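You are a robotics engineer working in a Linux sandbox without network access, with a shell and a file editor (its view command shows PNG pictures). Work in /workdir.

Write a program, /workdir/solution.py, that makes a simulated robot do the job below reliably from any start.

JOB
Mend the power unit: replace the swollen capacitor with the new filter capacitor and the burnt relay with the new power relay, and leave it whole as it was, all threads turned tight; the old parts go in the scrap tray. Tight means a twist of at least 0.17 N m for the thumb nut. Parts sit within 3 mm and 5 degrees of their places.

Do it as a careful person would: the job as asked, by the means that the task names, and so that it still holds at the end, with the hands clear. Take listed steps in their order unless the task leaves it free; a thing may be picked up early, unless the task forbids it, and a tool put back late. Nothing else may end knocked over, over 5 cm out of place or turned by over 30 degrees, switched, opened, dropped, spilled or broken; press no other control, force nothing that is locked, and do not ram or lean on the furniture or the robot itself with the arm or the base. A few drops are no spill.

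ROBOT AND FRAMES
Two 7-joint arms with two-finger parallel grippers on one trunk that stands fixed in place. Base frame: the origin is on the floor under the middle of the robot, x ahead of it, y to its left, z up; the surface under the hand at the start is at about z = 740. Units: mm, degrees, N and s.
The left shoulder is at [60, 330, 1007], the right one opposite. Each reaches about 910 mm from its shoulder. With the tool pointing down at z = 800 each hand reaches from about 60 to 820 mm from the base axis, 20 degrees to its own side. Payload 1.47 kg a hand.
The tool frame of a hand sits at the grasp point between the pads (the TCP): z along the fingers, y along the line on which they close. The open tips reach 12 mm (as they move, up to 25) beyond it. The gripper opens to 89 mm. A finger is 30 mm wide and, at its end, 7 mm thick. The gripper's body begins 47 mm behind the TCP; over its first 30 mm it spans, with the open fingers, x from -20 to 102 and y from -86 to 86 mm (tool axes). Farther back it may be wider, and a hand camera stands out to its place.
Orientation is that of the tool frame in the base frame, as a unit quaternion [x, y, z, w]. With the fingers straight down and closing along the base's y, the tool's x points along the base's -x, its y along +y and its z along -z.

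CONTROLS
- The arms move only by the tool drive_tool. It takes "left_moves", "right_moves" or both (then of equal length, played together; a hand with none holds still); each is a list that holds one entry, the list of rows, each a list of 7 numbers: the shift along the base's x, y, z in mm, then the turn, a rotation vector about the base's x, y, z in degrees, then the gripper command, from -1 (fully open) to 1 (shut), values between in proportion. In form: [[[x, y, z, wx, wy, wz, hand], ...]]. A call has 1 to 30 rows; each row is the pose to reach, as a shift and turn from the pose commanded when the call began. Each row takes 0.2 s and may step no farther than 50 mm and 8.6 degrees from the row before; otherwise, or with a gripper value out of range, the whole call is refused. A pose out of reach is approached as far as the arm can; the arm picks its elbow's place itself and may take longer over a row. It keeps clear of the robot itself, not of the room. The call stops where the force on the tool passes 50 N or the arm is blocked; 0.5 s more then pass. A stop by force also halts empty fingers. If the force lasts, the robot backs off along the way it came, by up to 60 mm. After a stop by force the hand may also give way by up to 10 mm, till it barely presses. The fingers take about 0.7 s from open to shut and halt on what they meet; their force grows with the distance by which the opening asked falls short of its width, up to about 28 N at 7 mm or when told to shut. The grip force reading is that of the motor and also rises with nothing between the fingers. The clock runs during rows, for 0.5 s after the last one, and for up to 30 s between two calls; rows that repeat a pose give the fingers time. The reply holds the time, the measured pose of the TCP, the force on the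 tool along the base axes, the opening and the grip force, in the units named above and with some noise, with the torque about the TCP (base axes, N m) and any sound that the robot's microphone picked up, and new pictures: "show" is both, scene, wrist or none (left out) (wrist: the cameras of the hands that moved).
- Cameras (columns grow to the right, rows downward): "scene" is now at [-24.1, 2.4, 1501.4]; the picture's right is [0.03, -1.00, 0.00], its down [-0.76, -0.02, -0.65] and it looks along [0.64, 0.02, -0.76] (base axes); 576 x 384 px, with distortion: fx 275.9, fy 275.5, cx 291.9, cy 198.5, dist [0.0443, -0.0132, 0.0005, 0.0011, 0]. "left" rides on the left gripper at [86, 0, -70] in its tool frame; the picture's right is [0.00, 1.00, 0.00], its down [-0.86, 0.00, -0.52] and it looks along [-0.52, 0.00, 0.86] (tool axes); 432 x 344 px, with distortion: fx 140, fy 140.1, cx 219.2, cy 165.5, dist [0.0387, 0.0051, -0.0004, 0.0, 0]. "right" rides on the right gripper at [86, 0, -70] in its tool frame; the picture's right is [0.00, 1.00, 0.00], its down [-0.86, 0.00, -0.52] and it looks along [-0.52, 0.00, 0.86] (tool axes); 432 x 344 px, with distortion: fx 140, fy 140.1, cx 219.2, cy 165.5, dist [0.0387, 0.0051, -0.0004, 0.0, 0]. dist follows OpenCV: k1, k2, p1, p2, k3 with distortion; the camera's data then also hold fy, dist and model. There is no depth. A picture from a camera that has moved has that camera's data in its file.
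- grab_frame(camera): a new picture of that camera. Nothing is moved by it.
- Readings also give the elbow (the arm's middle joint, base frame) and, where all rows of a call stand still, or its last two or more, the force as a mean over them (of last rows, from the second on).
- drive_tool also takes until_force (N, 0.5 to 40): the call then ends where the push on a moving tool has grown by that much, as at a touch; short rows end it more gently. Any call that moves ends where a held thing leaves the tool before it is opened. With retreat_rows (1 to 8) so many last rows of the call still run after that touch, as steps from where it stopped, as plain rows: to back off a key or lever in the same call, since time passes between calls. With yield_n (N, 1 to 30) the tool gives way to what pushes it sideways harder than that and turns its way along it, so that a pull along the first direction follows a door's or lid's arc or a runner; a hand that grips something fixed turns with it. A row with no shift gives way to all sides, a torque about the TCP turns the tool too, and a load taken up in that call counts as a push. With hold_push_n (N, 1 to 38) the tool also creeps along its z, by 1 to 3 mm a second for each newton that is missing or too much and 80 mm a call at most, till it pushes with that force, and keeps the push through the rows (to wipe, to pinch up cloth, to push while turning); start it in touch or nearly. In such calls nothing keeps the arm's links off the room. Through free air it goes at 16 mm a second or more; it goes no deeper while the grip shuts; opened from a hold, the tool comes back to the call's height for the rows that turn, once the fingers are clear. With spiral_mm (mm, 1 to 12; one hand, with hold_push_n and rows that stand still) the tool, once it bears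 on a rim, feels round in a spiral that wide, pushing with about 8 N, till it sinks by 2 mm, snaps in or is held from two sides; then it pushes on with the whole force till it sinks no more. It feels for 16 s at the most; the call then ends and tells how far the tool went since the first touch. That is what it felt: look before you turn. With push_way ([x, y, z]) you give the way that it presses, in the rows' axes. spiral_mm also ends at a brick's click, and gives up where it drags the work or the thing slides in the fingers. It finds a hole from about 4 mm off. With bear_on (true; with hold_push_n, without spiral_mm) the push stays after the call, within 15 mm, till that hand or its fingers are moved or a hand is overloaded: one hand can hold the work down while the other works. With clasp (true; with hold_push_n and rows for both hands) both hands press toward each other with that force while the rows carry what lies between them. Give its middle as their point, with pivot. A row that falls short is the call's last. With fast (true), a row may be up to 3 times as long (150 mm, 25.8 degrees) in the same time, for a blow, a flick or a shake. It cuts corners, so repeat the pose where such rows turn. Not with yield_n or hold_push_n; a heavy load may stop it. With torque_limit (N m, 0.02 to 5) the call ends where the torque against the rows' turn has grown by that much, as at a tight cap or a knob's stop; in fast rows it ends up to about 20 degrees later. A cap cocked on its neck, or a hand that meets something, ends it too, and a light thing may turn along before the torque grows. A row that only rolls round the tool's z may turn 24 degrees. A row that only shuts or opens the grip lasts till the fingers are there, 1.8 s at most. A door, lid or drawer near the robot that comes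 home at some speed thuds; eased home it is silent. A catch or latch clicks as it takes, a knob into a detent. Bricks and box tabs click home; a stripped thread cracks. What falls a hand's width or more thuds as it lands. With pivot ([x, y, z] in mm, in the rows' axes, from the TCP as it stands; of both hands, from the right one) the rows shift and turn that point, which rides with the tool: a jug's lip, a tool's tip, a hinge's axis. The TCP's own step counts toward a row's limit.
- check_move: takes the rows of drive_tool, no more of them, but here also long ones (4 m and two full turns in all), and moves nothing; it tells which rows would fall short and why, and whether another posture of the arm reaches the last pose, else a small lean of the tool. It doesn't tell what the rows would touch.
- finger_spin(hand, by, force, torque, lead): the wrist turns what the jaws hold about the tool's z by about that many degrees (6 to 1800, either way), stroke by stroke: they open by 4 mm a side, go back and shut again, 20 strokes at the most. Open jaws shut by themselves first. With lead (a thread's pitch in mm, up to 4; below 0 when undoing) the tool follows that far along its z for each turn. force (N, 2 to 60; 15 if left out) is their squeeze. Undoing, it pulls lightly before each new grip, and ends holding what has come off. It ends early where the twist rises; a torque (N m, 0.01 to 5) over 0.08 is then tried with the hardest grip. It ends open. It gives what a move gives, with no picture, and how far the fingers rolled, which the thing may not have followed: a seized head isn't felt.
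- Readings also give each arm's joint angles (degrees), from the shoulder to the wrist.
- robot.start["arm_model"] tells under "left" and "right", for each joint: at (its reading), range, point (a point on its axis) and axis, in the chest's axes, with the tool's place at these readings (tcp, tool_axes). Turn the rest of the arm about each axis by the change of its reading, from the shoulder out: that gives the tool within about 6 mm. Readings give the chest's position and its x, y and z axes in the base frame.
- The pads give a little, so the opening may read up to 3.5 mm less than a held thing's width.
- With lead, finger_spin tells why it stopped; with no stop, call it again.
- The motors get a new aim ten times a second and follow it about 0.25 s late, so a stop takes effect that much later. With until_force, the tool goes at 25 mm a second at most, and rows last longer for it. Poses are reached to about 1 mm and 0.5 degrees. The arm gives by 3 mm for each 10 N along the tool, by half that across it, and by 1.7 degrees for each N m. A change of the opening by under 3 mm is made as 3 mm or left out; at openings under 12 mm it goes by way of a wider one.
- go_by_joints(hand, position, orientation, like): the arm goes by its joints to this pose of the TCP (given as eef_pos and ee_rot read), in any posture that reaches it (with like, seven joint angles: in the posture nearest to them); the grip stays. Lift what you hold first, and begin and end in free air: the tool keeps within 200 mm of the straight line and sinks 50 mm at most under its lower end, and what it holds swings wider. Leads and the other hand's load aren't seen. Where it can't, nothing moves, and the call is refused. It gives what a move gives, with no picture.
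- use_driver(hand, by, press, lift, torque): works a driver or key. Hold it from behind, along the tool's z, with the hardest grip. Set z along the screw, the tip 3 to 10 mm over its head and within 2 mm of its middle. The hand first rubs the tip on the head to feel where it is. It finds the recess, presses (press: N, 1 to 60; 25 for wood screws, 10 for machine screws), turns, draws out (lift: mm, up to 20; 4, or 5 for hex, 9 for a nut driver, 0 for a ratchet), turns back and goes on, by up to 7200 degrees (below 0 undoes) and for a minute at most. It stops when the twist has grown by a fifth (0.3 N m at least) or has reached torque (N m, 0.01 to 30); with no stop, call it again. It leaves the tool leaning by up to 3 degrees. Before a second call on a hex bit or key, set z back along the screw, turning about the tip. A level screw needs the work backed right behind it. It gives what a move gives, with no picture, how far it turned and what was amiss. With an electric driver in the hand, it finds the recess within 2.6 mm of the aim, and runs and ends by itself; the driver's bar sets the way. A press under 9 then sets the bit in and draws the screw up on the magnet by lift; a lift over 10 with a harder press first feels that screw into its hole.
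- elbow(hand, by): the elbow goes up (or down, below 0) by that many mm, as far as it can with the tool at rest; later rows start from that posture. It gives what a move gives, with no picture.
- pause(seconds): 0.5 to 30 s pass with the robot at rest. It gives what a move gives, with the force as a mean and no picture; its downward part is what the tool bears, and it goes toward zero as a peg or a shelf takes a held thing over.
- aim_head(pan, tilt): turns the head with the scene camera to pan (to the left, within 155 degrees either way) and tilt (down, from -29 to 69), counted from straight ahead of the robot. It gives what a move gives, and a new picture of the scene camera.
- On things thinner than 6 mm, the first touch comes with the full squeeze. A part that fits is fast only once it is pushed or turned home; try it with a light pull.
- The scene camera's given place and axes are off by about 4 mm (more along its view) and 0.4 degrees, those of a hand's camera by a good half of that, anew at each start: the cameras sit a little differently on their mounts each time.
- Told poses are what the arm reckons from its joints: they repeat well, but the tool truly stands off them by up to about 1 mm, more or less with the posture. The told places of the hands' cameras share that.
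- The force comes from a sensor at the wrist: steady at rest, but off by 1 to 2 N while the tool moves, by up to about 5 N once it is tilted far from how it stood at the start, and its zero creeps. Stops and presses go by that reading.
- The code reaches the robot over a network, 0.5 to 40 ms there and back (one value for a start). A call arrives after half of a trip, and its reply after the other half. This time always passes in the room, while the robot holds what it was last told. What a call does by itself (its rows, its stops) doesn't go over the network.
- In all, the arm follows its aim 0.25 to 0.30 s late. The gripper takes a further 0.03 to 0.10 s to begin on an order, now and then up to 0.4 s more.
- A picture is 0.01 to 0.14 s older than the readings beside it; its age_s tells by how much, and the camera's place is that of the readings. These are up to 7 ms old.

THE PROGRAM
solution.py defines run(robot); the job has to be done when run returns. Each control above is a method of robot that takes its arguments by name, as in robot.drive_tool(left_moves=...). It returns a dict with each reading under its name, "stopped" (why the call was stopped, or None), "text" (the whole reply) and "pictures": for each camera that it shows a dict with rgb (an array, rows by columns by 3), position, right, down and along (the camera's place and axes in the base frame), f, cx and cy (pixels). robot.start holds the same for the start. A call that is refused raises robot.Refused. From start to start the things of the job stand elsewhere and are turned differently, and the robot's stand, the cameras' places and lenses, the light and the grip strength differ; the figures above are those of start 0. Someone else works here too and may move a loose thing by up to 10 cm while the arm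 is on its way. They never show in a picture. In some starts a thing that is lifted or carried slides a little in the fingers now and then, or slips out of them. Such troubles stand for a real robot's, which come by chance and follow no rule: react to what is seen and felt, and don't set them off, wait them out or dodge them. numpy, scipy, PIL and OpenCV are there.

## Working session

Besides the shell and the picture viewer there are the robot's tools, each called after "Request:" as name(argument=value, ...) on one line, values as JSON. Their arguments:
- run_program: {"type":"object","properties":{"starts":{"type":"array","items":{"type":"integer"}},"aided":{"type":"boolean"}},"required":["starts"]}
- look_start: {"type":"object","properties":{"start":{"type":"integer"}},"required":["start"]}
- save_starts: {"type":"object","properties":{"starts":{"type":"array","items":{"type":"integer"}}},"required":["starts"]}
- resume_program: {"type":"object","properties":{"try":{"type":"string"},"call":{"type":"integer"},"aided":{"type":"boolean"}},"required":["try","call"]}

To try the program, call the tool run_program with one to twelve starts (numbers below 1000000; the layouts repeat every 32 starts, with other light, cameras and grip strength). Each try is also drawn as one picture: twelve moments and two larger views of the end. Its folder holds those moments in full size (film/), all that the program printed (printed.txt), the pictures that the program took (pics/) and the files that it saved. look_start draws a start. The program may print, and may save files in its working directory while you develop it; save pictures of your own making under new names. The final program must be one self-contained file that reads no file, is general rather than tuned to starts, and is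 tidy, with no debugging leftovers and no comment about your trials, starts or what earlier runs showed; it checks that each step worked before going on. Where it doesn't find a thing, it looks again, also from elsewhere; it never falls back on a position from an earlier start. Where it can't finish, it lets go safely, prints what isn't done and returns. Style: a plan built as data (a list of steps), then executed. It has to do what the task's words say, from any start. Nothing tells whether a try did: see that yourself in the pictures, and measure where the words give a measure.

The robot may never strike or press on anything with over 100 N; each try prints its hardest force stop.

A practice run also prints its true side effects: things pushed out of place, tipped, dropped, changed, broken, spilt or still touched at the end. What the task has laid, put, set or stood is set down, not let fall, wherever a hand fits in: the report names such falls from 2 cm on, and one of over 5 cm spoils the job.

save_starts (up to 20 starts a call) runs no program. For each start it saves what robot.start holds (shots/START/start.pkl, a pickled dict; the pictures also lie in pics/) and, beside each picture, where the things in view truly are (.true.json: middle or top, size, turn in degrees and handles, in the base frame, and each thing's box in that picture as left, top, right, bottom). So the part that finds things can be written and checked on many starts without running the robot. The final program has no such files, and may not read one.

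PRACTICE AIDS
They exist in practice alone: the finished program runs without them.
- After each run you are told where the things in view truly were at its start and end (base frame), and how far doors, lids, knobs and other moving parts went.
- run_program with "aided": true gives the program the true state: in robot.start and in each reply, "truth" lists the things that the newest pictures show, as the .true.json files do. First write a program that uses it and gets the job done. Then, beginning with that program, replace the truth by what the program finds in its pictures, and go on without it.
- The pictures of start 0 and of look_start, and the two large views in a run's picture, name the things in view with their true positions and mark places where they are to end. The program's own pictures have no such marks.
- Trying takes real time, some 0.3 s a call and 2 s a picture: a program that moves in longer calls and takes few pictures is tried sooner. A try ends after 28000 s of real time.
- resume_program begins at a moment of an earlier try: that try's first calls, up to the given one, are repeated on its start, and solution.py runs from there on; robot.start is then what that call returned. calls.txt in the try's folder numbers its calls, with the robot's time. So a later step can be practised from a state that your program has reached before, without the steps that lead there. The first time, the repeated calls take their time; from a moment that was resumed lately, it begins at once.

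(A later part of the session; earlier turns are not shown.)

View /workdir/v/all0.png

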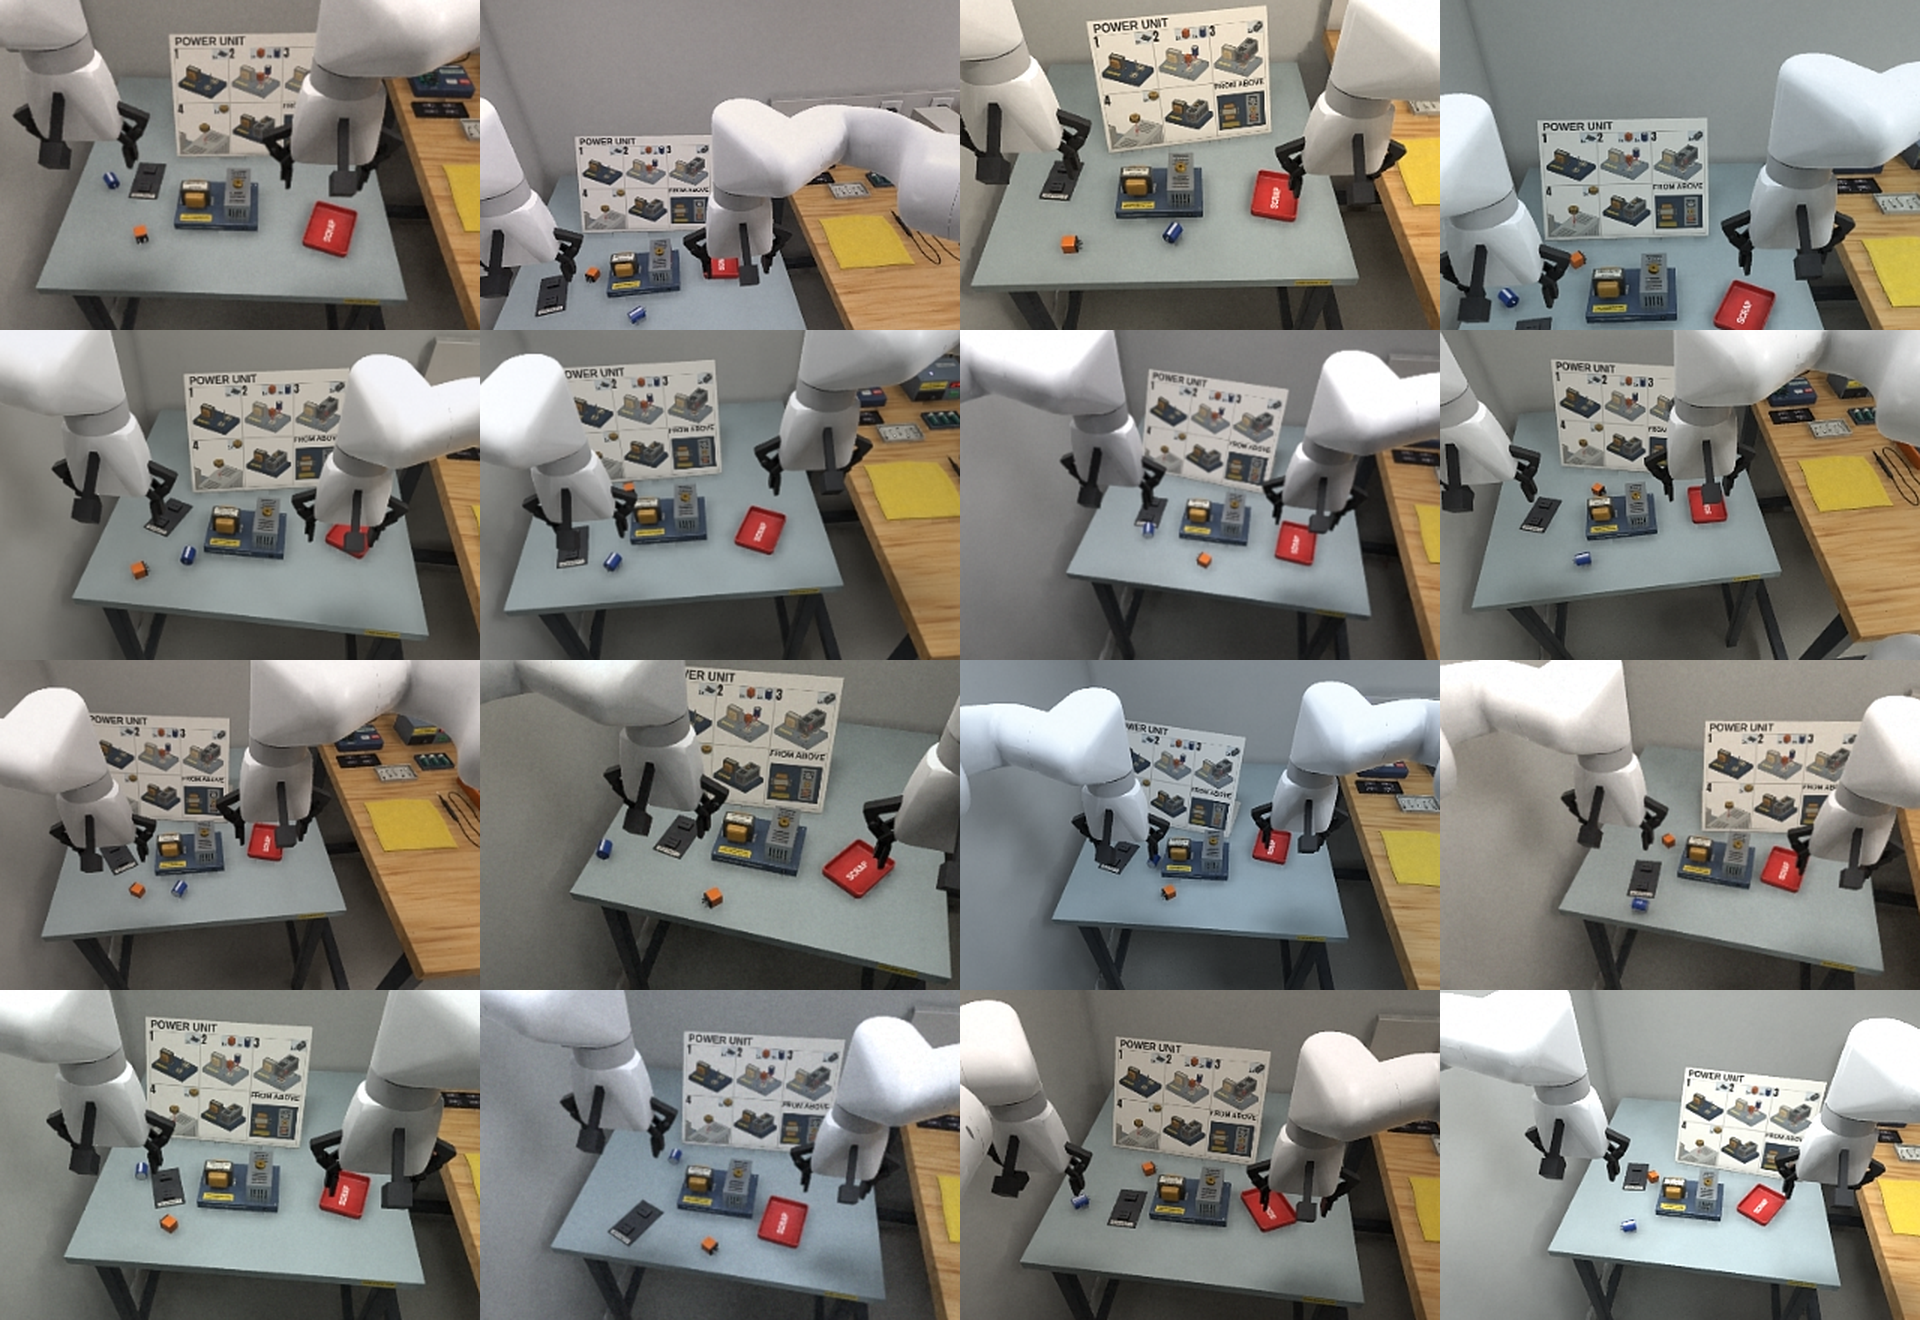

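View /workdir/v/all1.png

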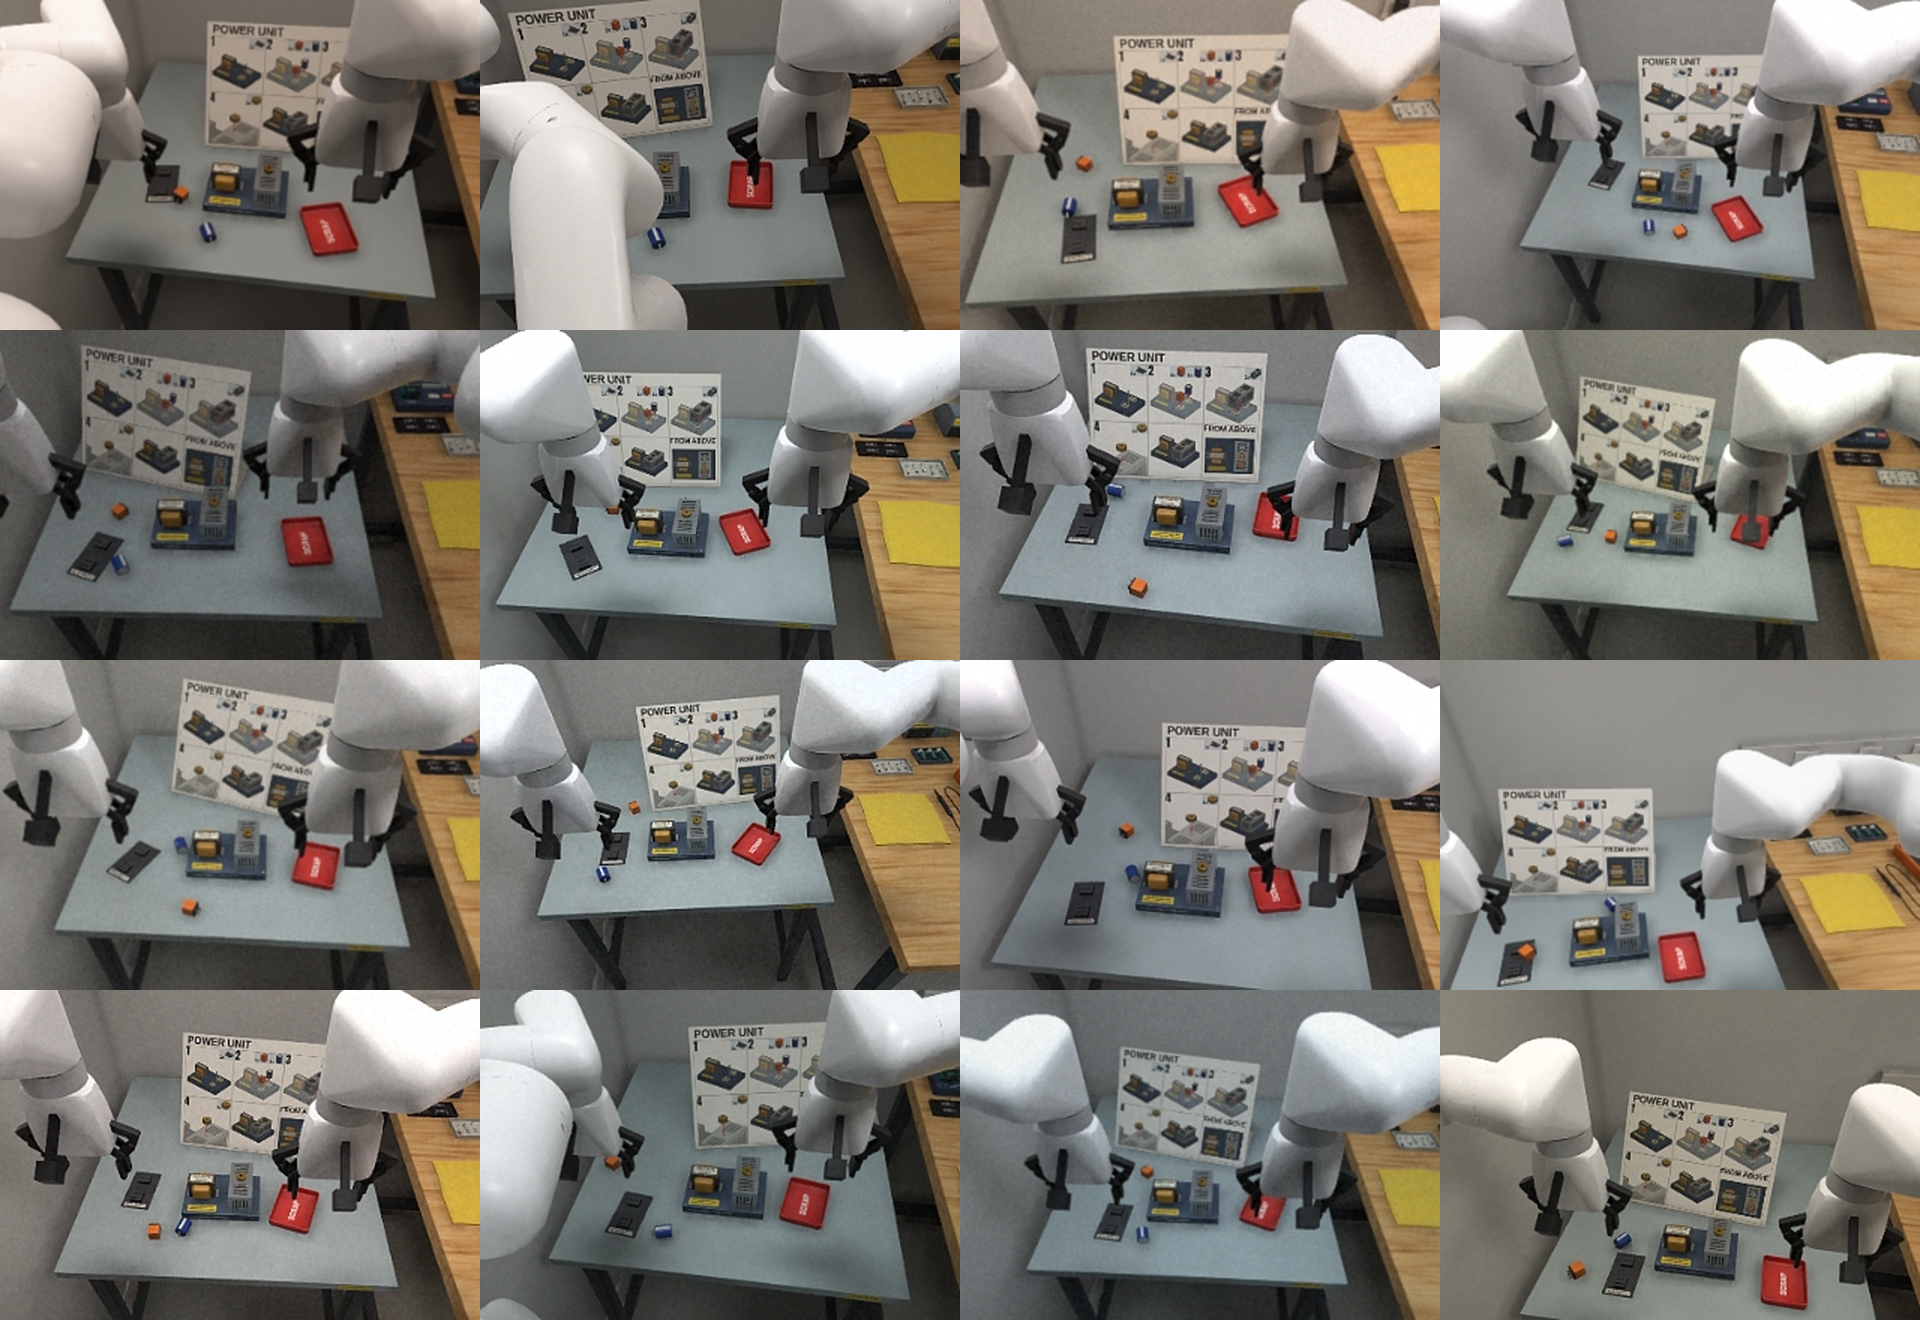

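```bash
cd /workdir; mkdir -p dev; cat > dev/lib0.py <<'EOF'
import numpy as np, cv2, pickle, json
from scipy.spatial.transform import Rotation as Rot
DOWN = Rot.from_quat([0,1,0,0])
def down(yaw=0, pitch=0):
    # pitch>0: fingers point forward (+x at yaw 0)
    return Rot.from_euler('z',yaw,degrees=True)*Rot.from_euler('y',-pitch,degrees=True)*DOWN
class Arm:
    def __init__(s, robot, side):
        s.r=robot; s.side=side; s.take(robot.start); s.sync(); s.g=-1
        if s.w<80: s.g=1
    def take(s,rep):
        s.rep=rep; s.mp=np.array(rep[s.side+'_eef_pos'],float); s.mR=Rot.from_quat(rep[s.side+'_ee_rot']); s.w=rep[s.side+'_width']; s.f=np.array(rep[s.side+'_force'])
    def sync(s):
        s.p=s.mp.copy(); s.R=s.mR
    def log(s,tag=''):
        r=s.rep; h=s.side
        print(f"[{r['time_s']:.1f}] {h} {tag} pos",np.round(s.mp,1),'cmd',np.round(s.p,1),'rerr',np.round((s.mR*s.R.inv()).as_rotvec(degrees=True),1),'F',r[h+'_force'],'T',r[h+'_ft_torque'],'w',s.w,'gf',r[h+'_gripper_force'],'stop',r['stopped'], {k:v for k,v in r.items() if 'sound' in k or 'heard' in k})
    def go(s,p=None,R=None,g=None,step=40,astep=8,hold=0,tag='',**kw):
        p=s.p if p is None else np.array(p,float); R=s.R if R is None else R
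        g=s.g if g is None else g
        while True:
            d=p-s.p; w=(R*s.R.inv()).as_rotvec(degrees=True)
            n=max(1,int(np.ceil(max(np.linalg.norm(d)/step,np.linalg.norm(w)/astep))))
            m=min(n,30-hold)
            rows=[[*(d*i/n),*(w*i/n),g] for i in range(1,m+1)]
            rows+= [rows[-1]]*hold
            rows=[[float(x) for x in r] for r in rows]
            rep=s.r.drive_tool(**{s.side+'_moves':[rows]},**kw)
            s.take(rep); s.g=g
            s.p=s.p+d*m/n; s.R=Rot.from_rotvec(w*m/n,degrees=True)*s.R
            if rep['stopped']:
                s.log(tag); print('   TEXT',rep['text'].split('time_s')[0]); s.sync(); return rep
            if m==n: break
        s.log(tag)
        return rep
    def grip(s,width=None,**kw):
        g=1 if width is None else 1-2*width/89
        return s.go(g=g,tag='grip',**kw)
    def shot(s,name,cam=None):
        cam=cam or s.side
        rep=s.r.grab_frame(camera=cam)
        p=rep['pictures'][cam]
        pickle.dump(dict(pic=p,truth=rep.get('truth'),tcp=s.mp,R=s.mR.as_quat(),w=s.w),open(name+'.pkl','wb'))
        cv2.imwrite(name+'.png',p['rgb'][...,::-1])
        return rep
def truth(rep):
    t=rep['truth']
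    if isinstance(t,dict): t=t.get('things',t)
    return {x['name']:x for x in t}
EOF
cat > dev/e1.py <<'EOF'
def run(robot):
    print(repr(robot.start['truth'])[:600])
    L=Arm(robot,'left'); Rr=Arm(robot,'right')
    Rr.go([330,-330,1080])
    L.go([400,420,1080])
    r=robot.aim_head(pan=5,tilt=42); print(r['text'])
    L.shot('a_scene','scene')
    L.go([615,60,950]); L.shot('a1')
    L.go([615,32,880]); L.shot('a2')
    L.go([740,60,920],down(0,25)); L.shot('a3')
    L.go([615,32,920],down(90,0)); L.go([615,10,870]); L.shot('a4')
    L.go([615,32,920],down(0,0))
    L.go([520,245,900]); L.go([520,245,800]); L.shot('b1')
    L.go([520,245,800],down(-60)); L.shot('b2')
    L.go([520,245,800],down(60)); L.shot('b3')
    L.go([683,349,850],down(0)); L.go([683,349,800]); L.shot('c1')
    L.go([683,349,800],down(-60)); L.shot('c2')
    L.go([683,349,800],down(60)); L.shot('c3')
    L.go([700,270,820],down(0)); L.shot('d1')
    print(L.rep['text'])
EOF
cat dev/lib0.py dev/e1.py > solution.py
```

```text
(no output)
```

Request:
run_program(starts=[0], aided=true)

```text
start 0: the program ran to its end; ended at 34 s after 30 calls; force stops 0; side effects: none; picture: runs/003_start0/film.png
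truly, at the start (base frame, mm): vented guard middle [615.0, 32.0, 795.0], turned -90.0 degrees; filter capacitor middle [683.0, 349.0, 755.0], turned -145.0 degrees; power relay middle [520.0, 245.0, 753.0], turned -159.0 degrees; thumb nut middle [615.0, 32.0, 829.0], turned -90.0 degrees; burnt relay middle [584.0, 32.0, 788.0], turned -90.0 degrees; psu scrap top [558.0, -181.0, 744.0], turned -19.0 degrees; scrap tray middle [558.0, -181.0, 751.0], turned -19.0 degrees; power unit middle [615.0, 80.0, 785.0], turned -90.0 degrees
truly, at the end (base frame, mm): vented guard middle [615.0, 32.0, 795.0], turned -90.0 degrees; filter capacitor middle [683.0, 349.0, 755.0], turned -145.0 degrees; power relay middle [520.0, 245.0, 753.0], turned -159.0 degrees; thumb nut middle [615.0, 32.0, 829.0], turned -90.0 degrees; psu scrap top [558.0, -181.0, 744.0], turned -19.0 degrees; spares holder middle [702.0, 265.0, 747.0], turned -92.0 degrees; power unit middle [615.0, 80.0, 785.0], turned -90.0 degrees; leaflet middle [899.0, -2.0, 873.0], turned -87.0 degrees; microfibre cloth middle [573.0, -512.0, 853.0], its own corners [[480.0, -414.0, 853.0], [474.0, -600.0, 853.0], [660.0, -607.0, 853.0], [666.0, -421.0, 853.0]], 100% lying open; scrap tray middle [558.0, -181.0, 751.0], turned -19.0 degrees
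e {}
[19.0] left  pos [520.3 244.7 800.5] cmd [520. 245. 800.] rerr [-0.1  0.  -0.1] F [1.1, 0.1, 0.4] T [-0.03, 0.14, 0.01] w 88.7 gf 0.0 stop None {}
[20.4] left  pos [518.  243.2 799.7] cmd [520. 245. 800.] rerr [ 0.8 -0.6 38.3] F [0.1, -0.3, 0.0] T [0.03, 0.01, 0.0] w 88.7 gf 0.1 stop stopped in row 5 (left hand): the arm was blocked (forearm on something outside); the commanded pose is now the measured one {}
   TEXT 
[23.2] left  pos [520.1 247.1 800.2] cmd [520. 245. 800.] rerr [0.  0.  0.5] F [0.1, 0.0, 0.0] T [0.0, 0.0, 0.0] w 88.7 gf 0.1 stop None {}
[25.5] left  pos [588.3 287.6 826.2] cmd [683. 349. 850.] rerr [ 0.1 -0.6 35.7] F [0.0, 0.3, -0.2] T [-0.02, 0.0, 0.0] w 88.7 gf 0.0 stop stopped in row 5 (left hand): the arm was blocked (forearm on something outside); the commanded pose is now the measured one {}
   TEXT 
[27.3] left  pos [616.6 305.7 821.6] cmd [683. 349. 800.] rerr [-0.1 -0.1 -0.1] F [0.0, 0.5, 0.4] T [-0.05, -0.01, 0.0] w 88.7 gf 0.1 stop stopped in row 3 (left hand): the arm was blocked; the commanded pose is now the measured one {}
   TEXT 
[29.5] left  pos [633.9 308.4 822. ] cmd [683. 349. 800.] rerr [-0.4 -1.2 70.3] F [0.4, 0.2, -0.3] T [-0.01, 0.06, 0.01] w 88.7 gf 0.0 stop stopped in row 5 (left hand): the arm was blocked (forearm on something outside); the commanded pose is now the measured one {}
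   TEXT 
[31.5] left  pos [683.1 348.1 800.7] cmd [683. 349. 800.] rerr [ 0.1  0.1 -0.1] F [-0.1, 0.1, -0.1] T [-0.02, -0.03, 0.0] w 88.7 gf 0.0 stop None {}
[33.6] left  pos [699.7 269.7 820.4] cmd [700. 270. 820.] rerr [ 0.2 -0.2 -0.1] F [0.1, 0.2, 0.0] T [-0.04, 0.02, 0.01] w 88.7 gf 0.0 stop None {}
time_s: 33.6
left_eef_pos: [699.7, 269.7, 820.4]
left_ee_rot: [0.001, 1.0, 0.002, 0.002]
left_force: [0.1, 0.2, 0.0]
left_ft_torque: [-0.04, 0.02, 0.01]
left_width: 88.7
left_gripper_force: 0.0
left_joint angles: [-7.7, 43.9, 18.4, 80.2, -15.1, 58.1, -166.3]
left_elbow: [299.1, 345.9, 1184.0]
right_eef_pos: [329.8, -327.8, 1079.9]
right_ee_rot: [0.0, 1.0, 0.0, 0.0]
right_force: [-0.4, 0.1, 0.2]
right_ft_torque: [-0.03, -0.07, 0.0]
right_width: 88.7
right_gripper_force: 0.1
right_joint angles: [35.5, -45.5, -22.0, 132.5, -15.5, 90.8, -160.5]
right_elbow: [-71.0, -447.1, 1246.9]
left joints allow a turn about the tool's z of: [20.0, -360.0]
chest position: [-0.0, 0.0, 1006.9]
chest axes: [[1.0, 0.0, 0.0], [0.0, 1.0, 0.0], [0.0, 0.0, 1.0]]
head pan, tilt: [5.0, 42.0]
hardest press of base, trunk or arm so far: 67 N
stops so far: 5
```

```bash
cd /workdir; ls runs/003_start0 runs/003_start0/*/ | head -80; cut -c1-260 runs/003_start0/printed.txt | head -24; cat runs/003_start0/calls.txt | cut -c1-200 | head -8
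```

```text
runs/003_start0:
a1.pkl
a1.png
a2.pkl
a2.png
a3.pkl
a3.png
a4.pkl
a4.png
a_scene.pkl
a_scene.png
b1.pkl
b1.png
b2.pkl
b2.png
b3.pkl
b3.png
c1.pkl
c1.png
c2.pkl
c2.png
c3.pkl
c3.png
calls.txt
d1.pkl
d1.png
film
film.png
pics
printed.txt
solution.py

runs/003_start0/film/:
00_0s.png
01_4s.png
02_4s.png
03_4s.png
04_12s.png
05_12s.png
06_18s.png
07_18s.png
08_23s.png
09_30s.png
10_30s.png
11_34s.png

runs/003_start0/pics/:
000_left.json
000_left.png
000_right.json
000_right.png
000_scene.json
000_scene.png
003_scene.json
003_scene.png
004_scene.json
004_scene.png
006_left.json
006_left.png
008_left.json
008_left.png
010_left.json
010_left.png
014_left.json
014_left.png
019_left.json
019_left.png
021_left.json
021_left.png
024_left.json
024_left.png
027_left.json
027_left.png
030_left.json
030_left.png
032_left.json
032_left.png
034_left.json
034_left.png
[{'name': 'vented guard', 'centre': [615.0, 32.0, 795.0], 'size': [56.0, 116.0, 56.0], 'yaw': -90.0, 'tilt': 0, 'foot_top_z': [767.0, 823.0]}, {'name': 'filter capacitor', 'centre': [683.0, 349.0, 755.0], 'size': [30.0, 30.0, 44.0], 'yaw': -145.0, 'tilt': 90, 
[1.9] right  pos [ 329.6 -330.3 1079.5] cmd [ 330. -330. 1080.] rerr [0.1 0.  0. ] F [-0.3, 0.0, 0.1] T [0.0, -0.04, 0.01] w 88.7 gf 0.0 stop None {}
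[3.0] left  pos [ 404.4  277.6 1095. ] cmd [ 400.  420. 1080.] rerr [0.  0.  0.1] F [0.1, -0.3, 0.1] T [0.05, 0.0, 0.0] w 88.7 gf 0.1 stop stopped in row 3 (left hand): the arm was blocked; the commanded pose is now the measured one {}
   TEXT 
time_s: 4.1
left_eef_pos: [404.3, 277.5, 1095.0]
left_ee_rot: [0.0, 1.0, 0.0, 0.0]
left_force: [0.2, -0.2, 0.0]
left_ft_torque: [0.03, 0.02, 0.01]
left_width: 88.7
left_gripper_force: 0.1
left_joint angles: [21.3, -25.4, -9.7, 119.9, -4.2, 85.1, -167.1]
left_elbow: [-10.1, 367.1, 1293.9]
right_eef_pos: [329.7, -329.8, 1079.6]
right_ee_rot: [0.0, 1.0, 0.0, 0.0]
right_force: [-0.2, 0.2, 0.0]
right_ft_torque: [-0.03, -0.03, 0.01]
right_width: 88.7
right_gripper_force: 0.1
right_joint angles: [35.4, -45.5, -22.2, 132.5, -15.6, 90.8, -160.7]
right_elbow: [-71.1, -448.0, 1247.1]
chest position: [-0.0, -0.1, 1006.9]
chest axes: [[1.0, 0.0, 0.0], [0.0, 1.0, 0.0001], [0.0, -0.0001, 1.0]]
head pan, tilt: [5.0, 42.0]
1 1.9 s drive_tool
2 3.0 s drive_tool
3 4.1 s aim_head
4 4.1 s grab_frame
5 6.6 s drive_tool
6 6.6 s grab_frame
7 7.6 s drive_tool
8 7.6 s grab_frame
```

View /workdir/runs/003_start0/film.png

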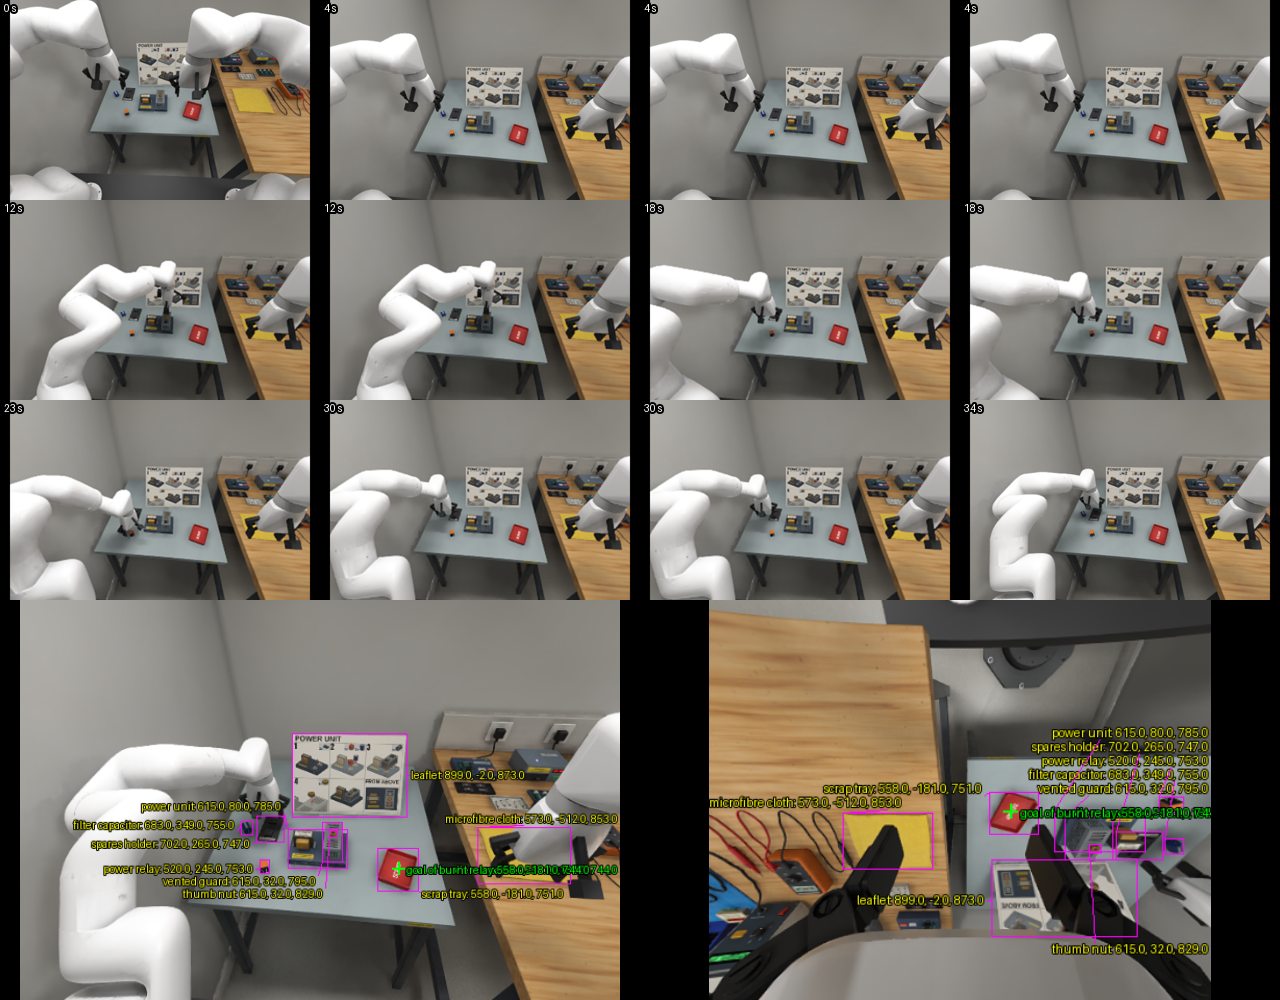

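```bash
cd /workdir; cat > dev/mont.py <<'EOF'
import sys
from PIL import Image, ImageDraw
# usage: mont.py out scale cols [crop=l,t,r,b] files...
out,sc,cols=sys.argv[1],float(sys.argv[2]),int(sys.argv[3]); fs=sys.argv[4:]
crop=None; ims=[]
for f in fs:
    if f.startswith('crop='):
        crop=tuple(map(int,f[5:].split(','))) if f[5:] else None; continue
    im=Image.open(f).convert('RGB')
    if crop: im=im.crop(crop)
    im=im.resize((int(im.width*sc),int(im.height*sc)),Image.BICUBIC)
    ImageDraw.Draw(im).text((3,3),'/'.join(f.split('/')[-2:])[-30:],fill=(255,255,0)); ims.append(im)
w=max(i.width for i in ims); h=max(i.height for i in ims)
W=Image.new('RGB',(w*cols,h*((len(ims)+cols-1)//cols)))
for i,im in enumerate(ims): W.paste(im,((i%cols)*w,(i//cols)*h))
W.save(out)
EOF
cd runs/003_start0; python3 ../../dev/mont.py ../../v/m.png 2 2 a1.png a2.png a3.png a4.png; grep -v "^\(left\|right\|chest\|head\|time\)" printed.txt | cut -c1-230 | sed -n 4,16p
```

```text
   TEXT 
stops so far: 1
[6.6] left  pos [614.6  59.9 949.7] cmd [615.  60. 950.] rerr [ 0.1  0.1 -0.1] F [-0.1, -0.2, -0.3] T [0.04, -0.02, 0.0] w 88.7 gf 0.0 stop None {}
[7.6] left  pos [614.8  31.  880.8] cmd [615.  32. 880.] rerr [ 0.1  0.  -0.1] F [-0.1, 0.6, 0.4] T [-0.08, -0.01, 0.01] w 88.7 gf 0.0 stop None {}
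[9.0] left  pos [740.   59.8 921.1] cmd [740.  60. 920.] rerr [ 0.1 -0.1  0.1] F [1.1, 0.0, 0.6] T [-0.01, 0.17, -0.01] w 88.7 gf 0.0 stop None {}
[11.9] left  pos [614.3  32.  920.7] cmd [615.  32. 920.] rerr [-0.  -0.2  0. ] F [0.0, -0.2, -0.4] T [0.03, 0.0, 0.0] w 88.7 gf 0.0 stop None {}
[12.8] left  pos [614.9   9.4 871.1] cmd [615.  10. 870.] rerr [-0.  -0.2 -0.2] F [0.3, 0.2, 0.5] T [-0.04, 0.03, 0.0] w 88.7 gf 0.1 stop None {}
[16.0] left  pos [614.5  31.6 920.5] cmd [615.  32. 920.] rerr [-0.2  0.  -0.2] F [0.2, -0.1, -0.2] T [0.01, 0.01, 0.0] w 88.7 gf 0.1 stop None {}
[17.9] left  pos [519.4 244.7 900.6] cmd [520. 245. 900.] rerr [-0.2 -0.1 -0.1] F [0.1, 0.0, 0.2] T [0.0, 0.01, 0.0] w 88.7 gf 0.0 stop None {}
[19.0] left  pos [520.3 244.7 800.5] cmd [520. 245. 800.] rerr [-0.1  0.  -0.1] F [1.1, 0.1, 0.4] T [-0.03, 0.14, 0.01] w 88.7 gf 0.0 stop None {}
[20.4] left  pos [518.  243.2 799.7] cmd [520. 245. 800.] rerr [ 0.8 -0.6 38.3] F [0.1, -0.3, 0.0] T [0.03, 0.01, 0.0] w 88.7 gf 0.1 stop stopped in row 5 (left hand): the arm was blocked (forearm on something outside); the comman
   TEXT 
[23.2] left  pos [520.1 247.1 800.2] cmd [520. 245. 800.] rerr [0.  0.  0.5] F [0.1, 0.0, 0.0] T [0.0, 0.0, 0.0] w 88.7 gf 0.1 stop None {}
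```

View /workdir/v/m.png

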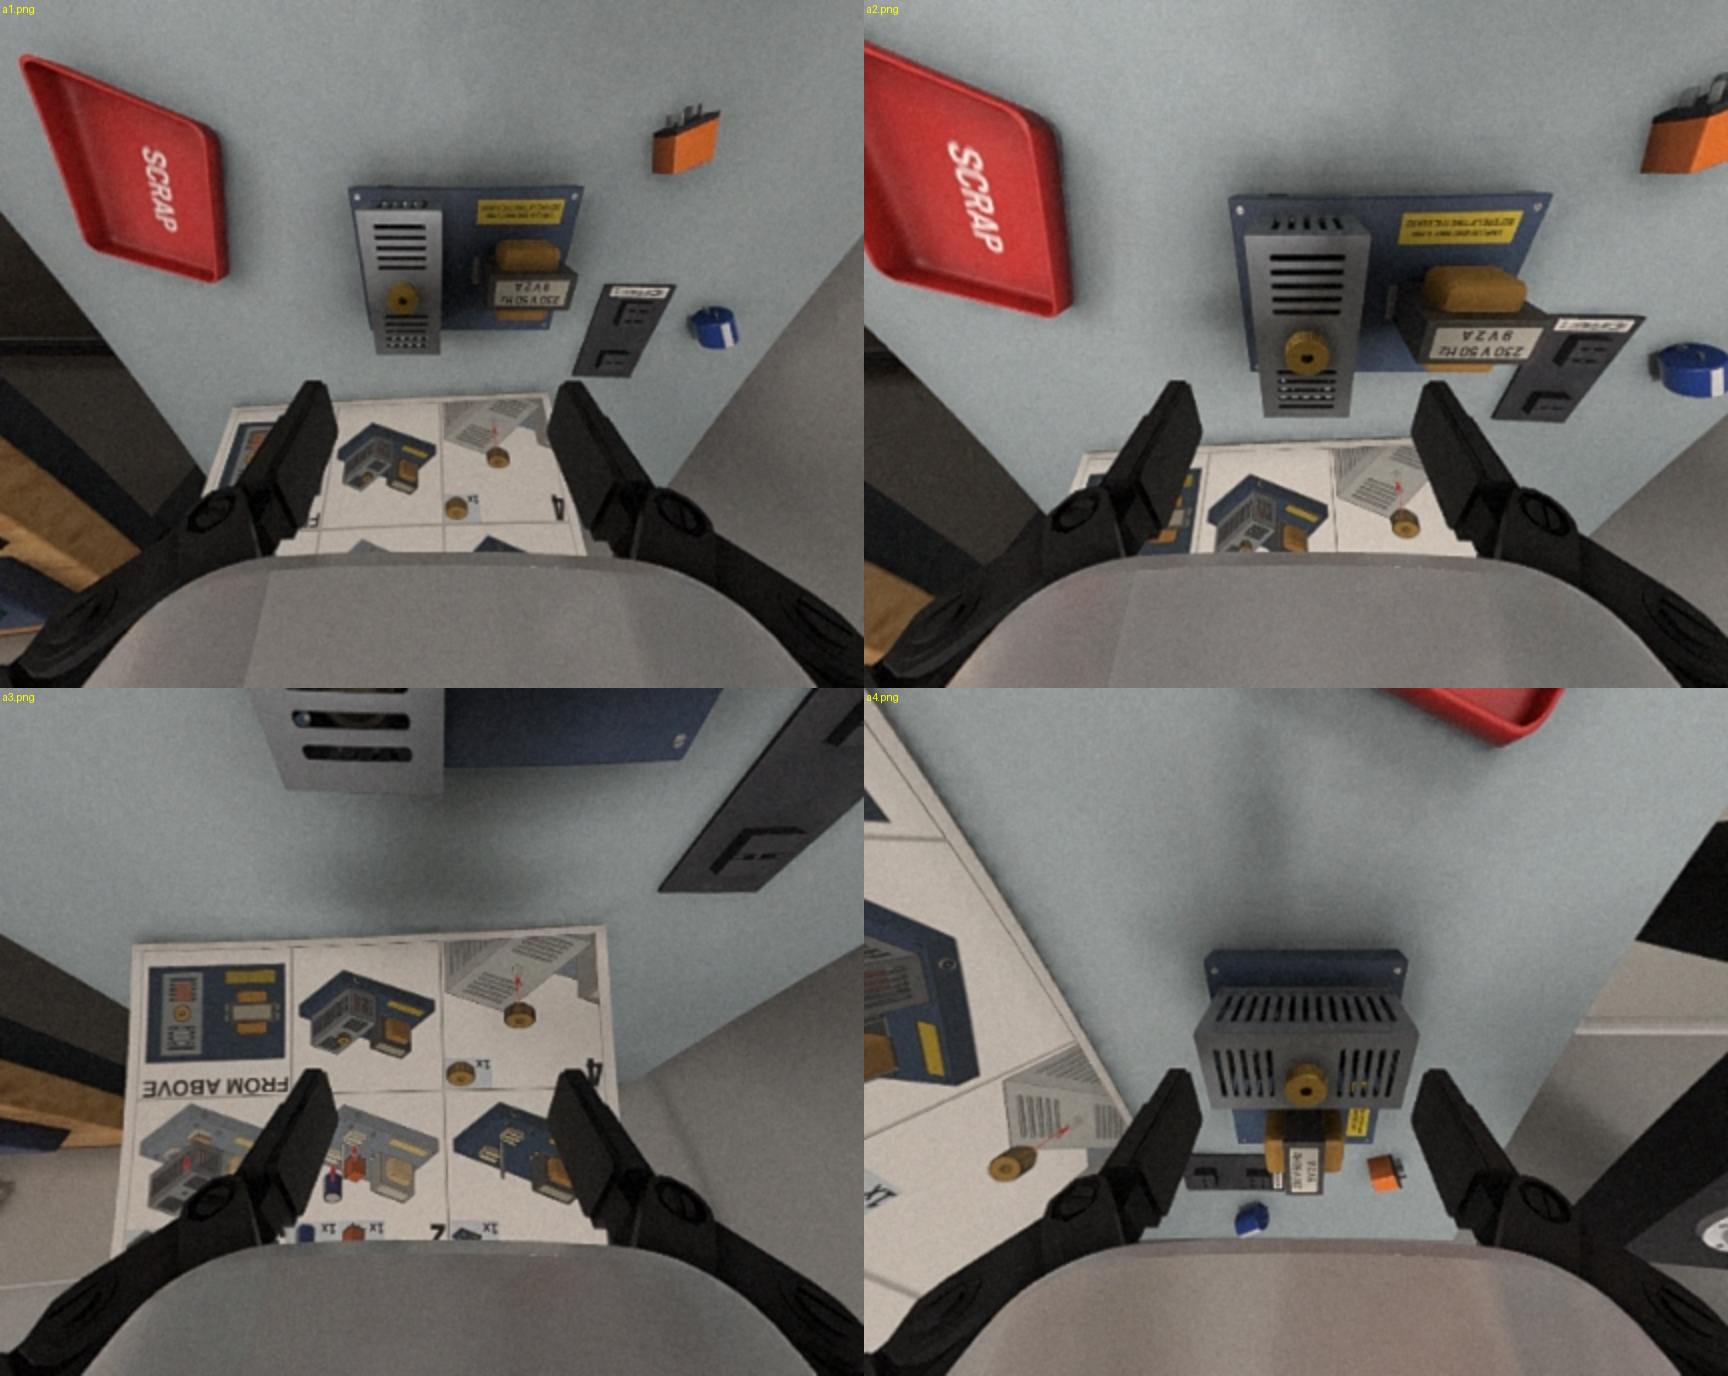

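```bash
cd /workdir/runs/003_start0; python3 ../../dev/mont.py ../../v/m.png 2.5 3 crop=110,50,330,230 b1.png b2.png b3.png c2.png c3.png d1.png; python3 -c "
import pickle
d=pickle.load(open('a_scene.pkl','rb'))
for t in d['truth']: print(t)
"
```

```text
{'name': 'vented guard', 'centre': [615.0, 32.0, 795.0], 'size': [56.0, 116.0, 56.0], 'yaw': -90.0, 'tilt': 0, 'foot_top_z': [767.0, 823.0]}
{'name': 'filter capacitor', 'centre': [683.0, 349.0, 755.0], 'size': [30.0, 30.0, 44.0], 'yaw': -145.0, 'tilt': 90, 'foot_top_z': [740.0, 770.0]}
{'name': 'power relay', 'centre': [520.0, 245.0, 753.0], 'size': [26.0, 26.0, 38.0], 'yaw': -159.0, 'tilt': 90, 'foot_top_z': [740.0, 766.0]}
{'name': 'thumb nut', 'centre': [615.0, 32.0, 829.0], 'size': [22.0, 22.0, 13.0], 'yaw': -90.0, 'tilt': 0, 'foot_top_z': [823.0, 836.0]}
{'name': 'psu scrap', 'top': [558.0, -181.0, 744.0], 'size': [124.0, 94.0], 'yaw': -19.0}
{'name': 'microfibre cloth', 'centre': [573.0, -512.0, 853.0], 'corners': [[666.0, -421.0, 853.0], [480.0, -414.0, 853.0], [474.0, -600.0, 853.0], [660.0, -607.0, 853.0]], 'top_z': 855.0, 'own_corners': [[480.0, -414.0, 853.0], [474.0, -600.0, 853.0], [660.0, -607.0, 853.0], [666.0, -421.0, 853.0]], 'lies_open': 1.0}
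{'name': 'scrap tray', 'centre': [558.0, -181.0, 751.0], 'size': [130.0, 100.0, 22.0], 'yaw': -19.0, 'tilt': 0, 'foot_top_z': [740.0, 762.0]}
{'name': 'power unit', 'centre': [615.0, 80.0, 785.0], 'size': [190.0, 134.0, 90.0], 'yaw': -90.0, 'tilt': 0, 'foot_top_z': [740.0, 830.0]}
```

View /workdir/v/m.png

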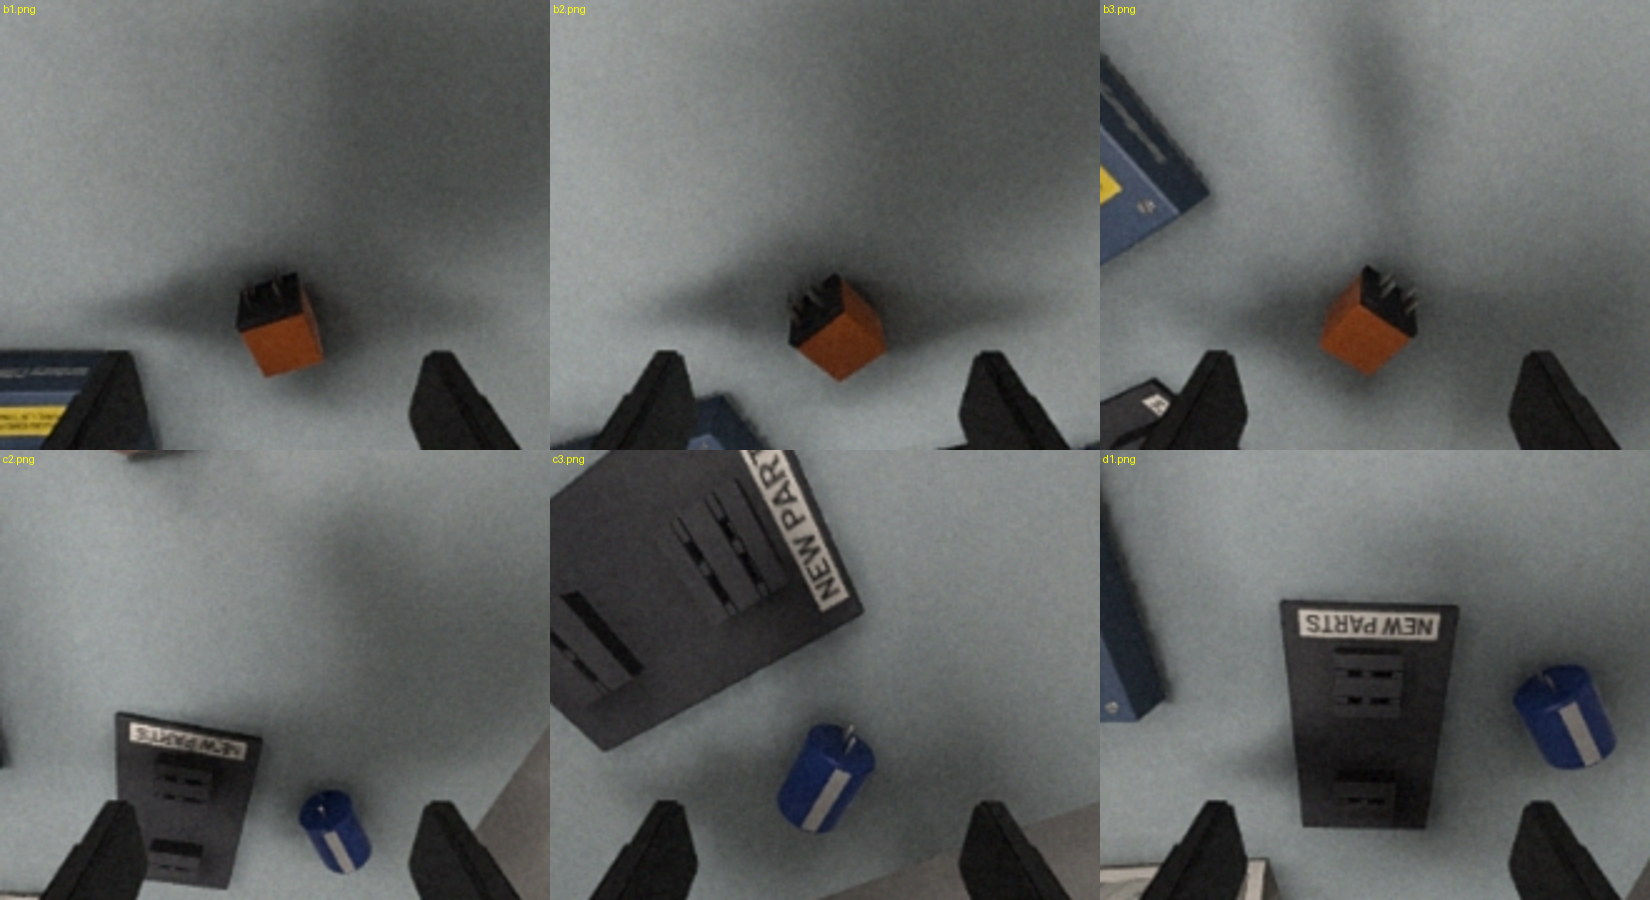

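```bash
cd /workdir
cat > dev/e2.py <<'EOF'
def run(robot):
    L=Arm(robot,'left'); A=Arm(robot,'right')
    A.go([330,-330,1080])
    for i,(pan,tilt) in enumerate([(35,45),(-30,45),(70,50)]):
        robot.aim_head(pan=pan,tilt=tilt); A.shot(f'room{i}','scene')
    robot.aim_head(pan=5,tilt=50)
    A.go([470,-60,900]); A.go([470,-60,775])
    for w in [89,60,45,36,30,22,None]:
        A.grip(w); A.shot(f'fing{w}')
        A.go([470,-60,745],step=2,until_force=3,tag=f'touch {w}')
        A.go([470,-60,772])
    A.grip(45)
    A.go([470,-60,900]); A.go([615,32,900]); A.go([615,32,849]); A.shot('nut0')
    r=robot.finger_spin(hand='right',by=-1800,lead=-1.0); A.take(r); A.sync(); print(r['text']); A.g=1
    A.shot('nut1')
EOF
cat dev/lib0.py dev/e2.py > solution.py
```

```text
(no output)
```

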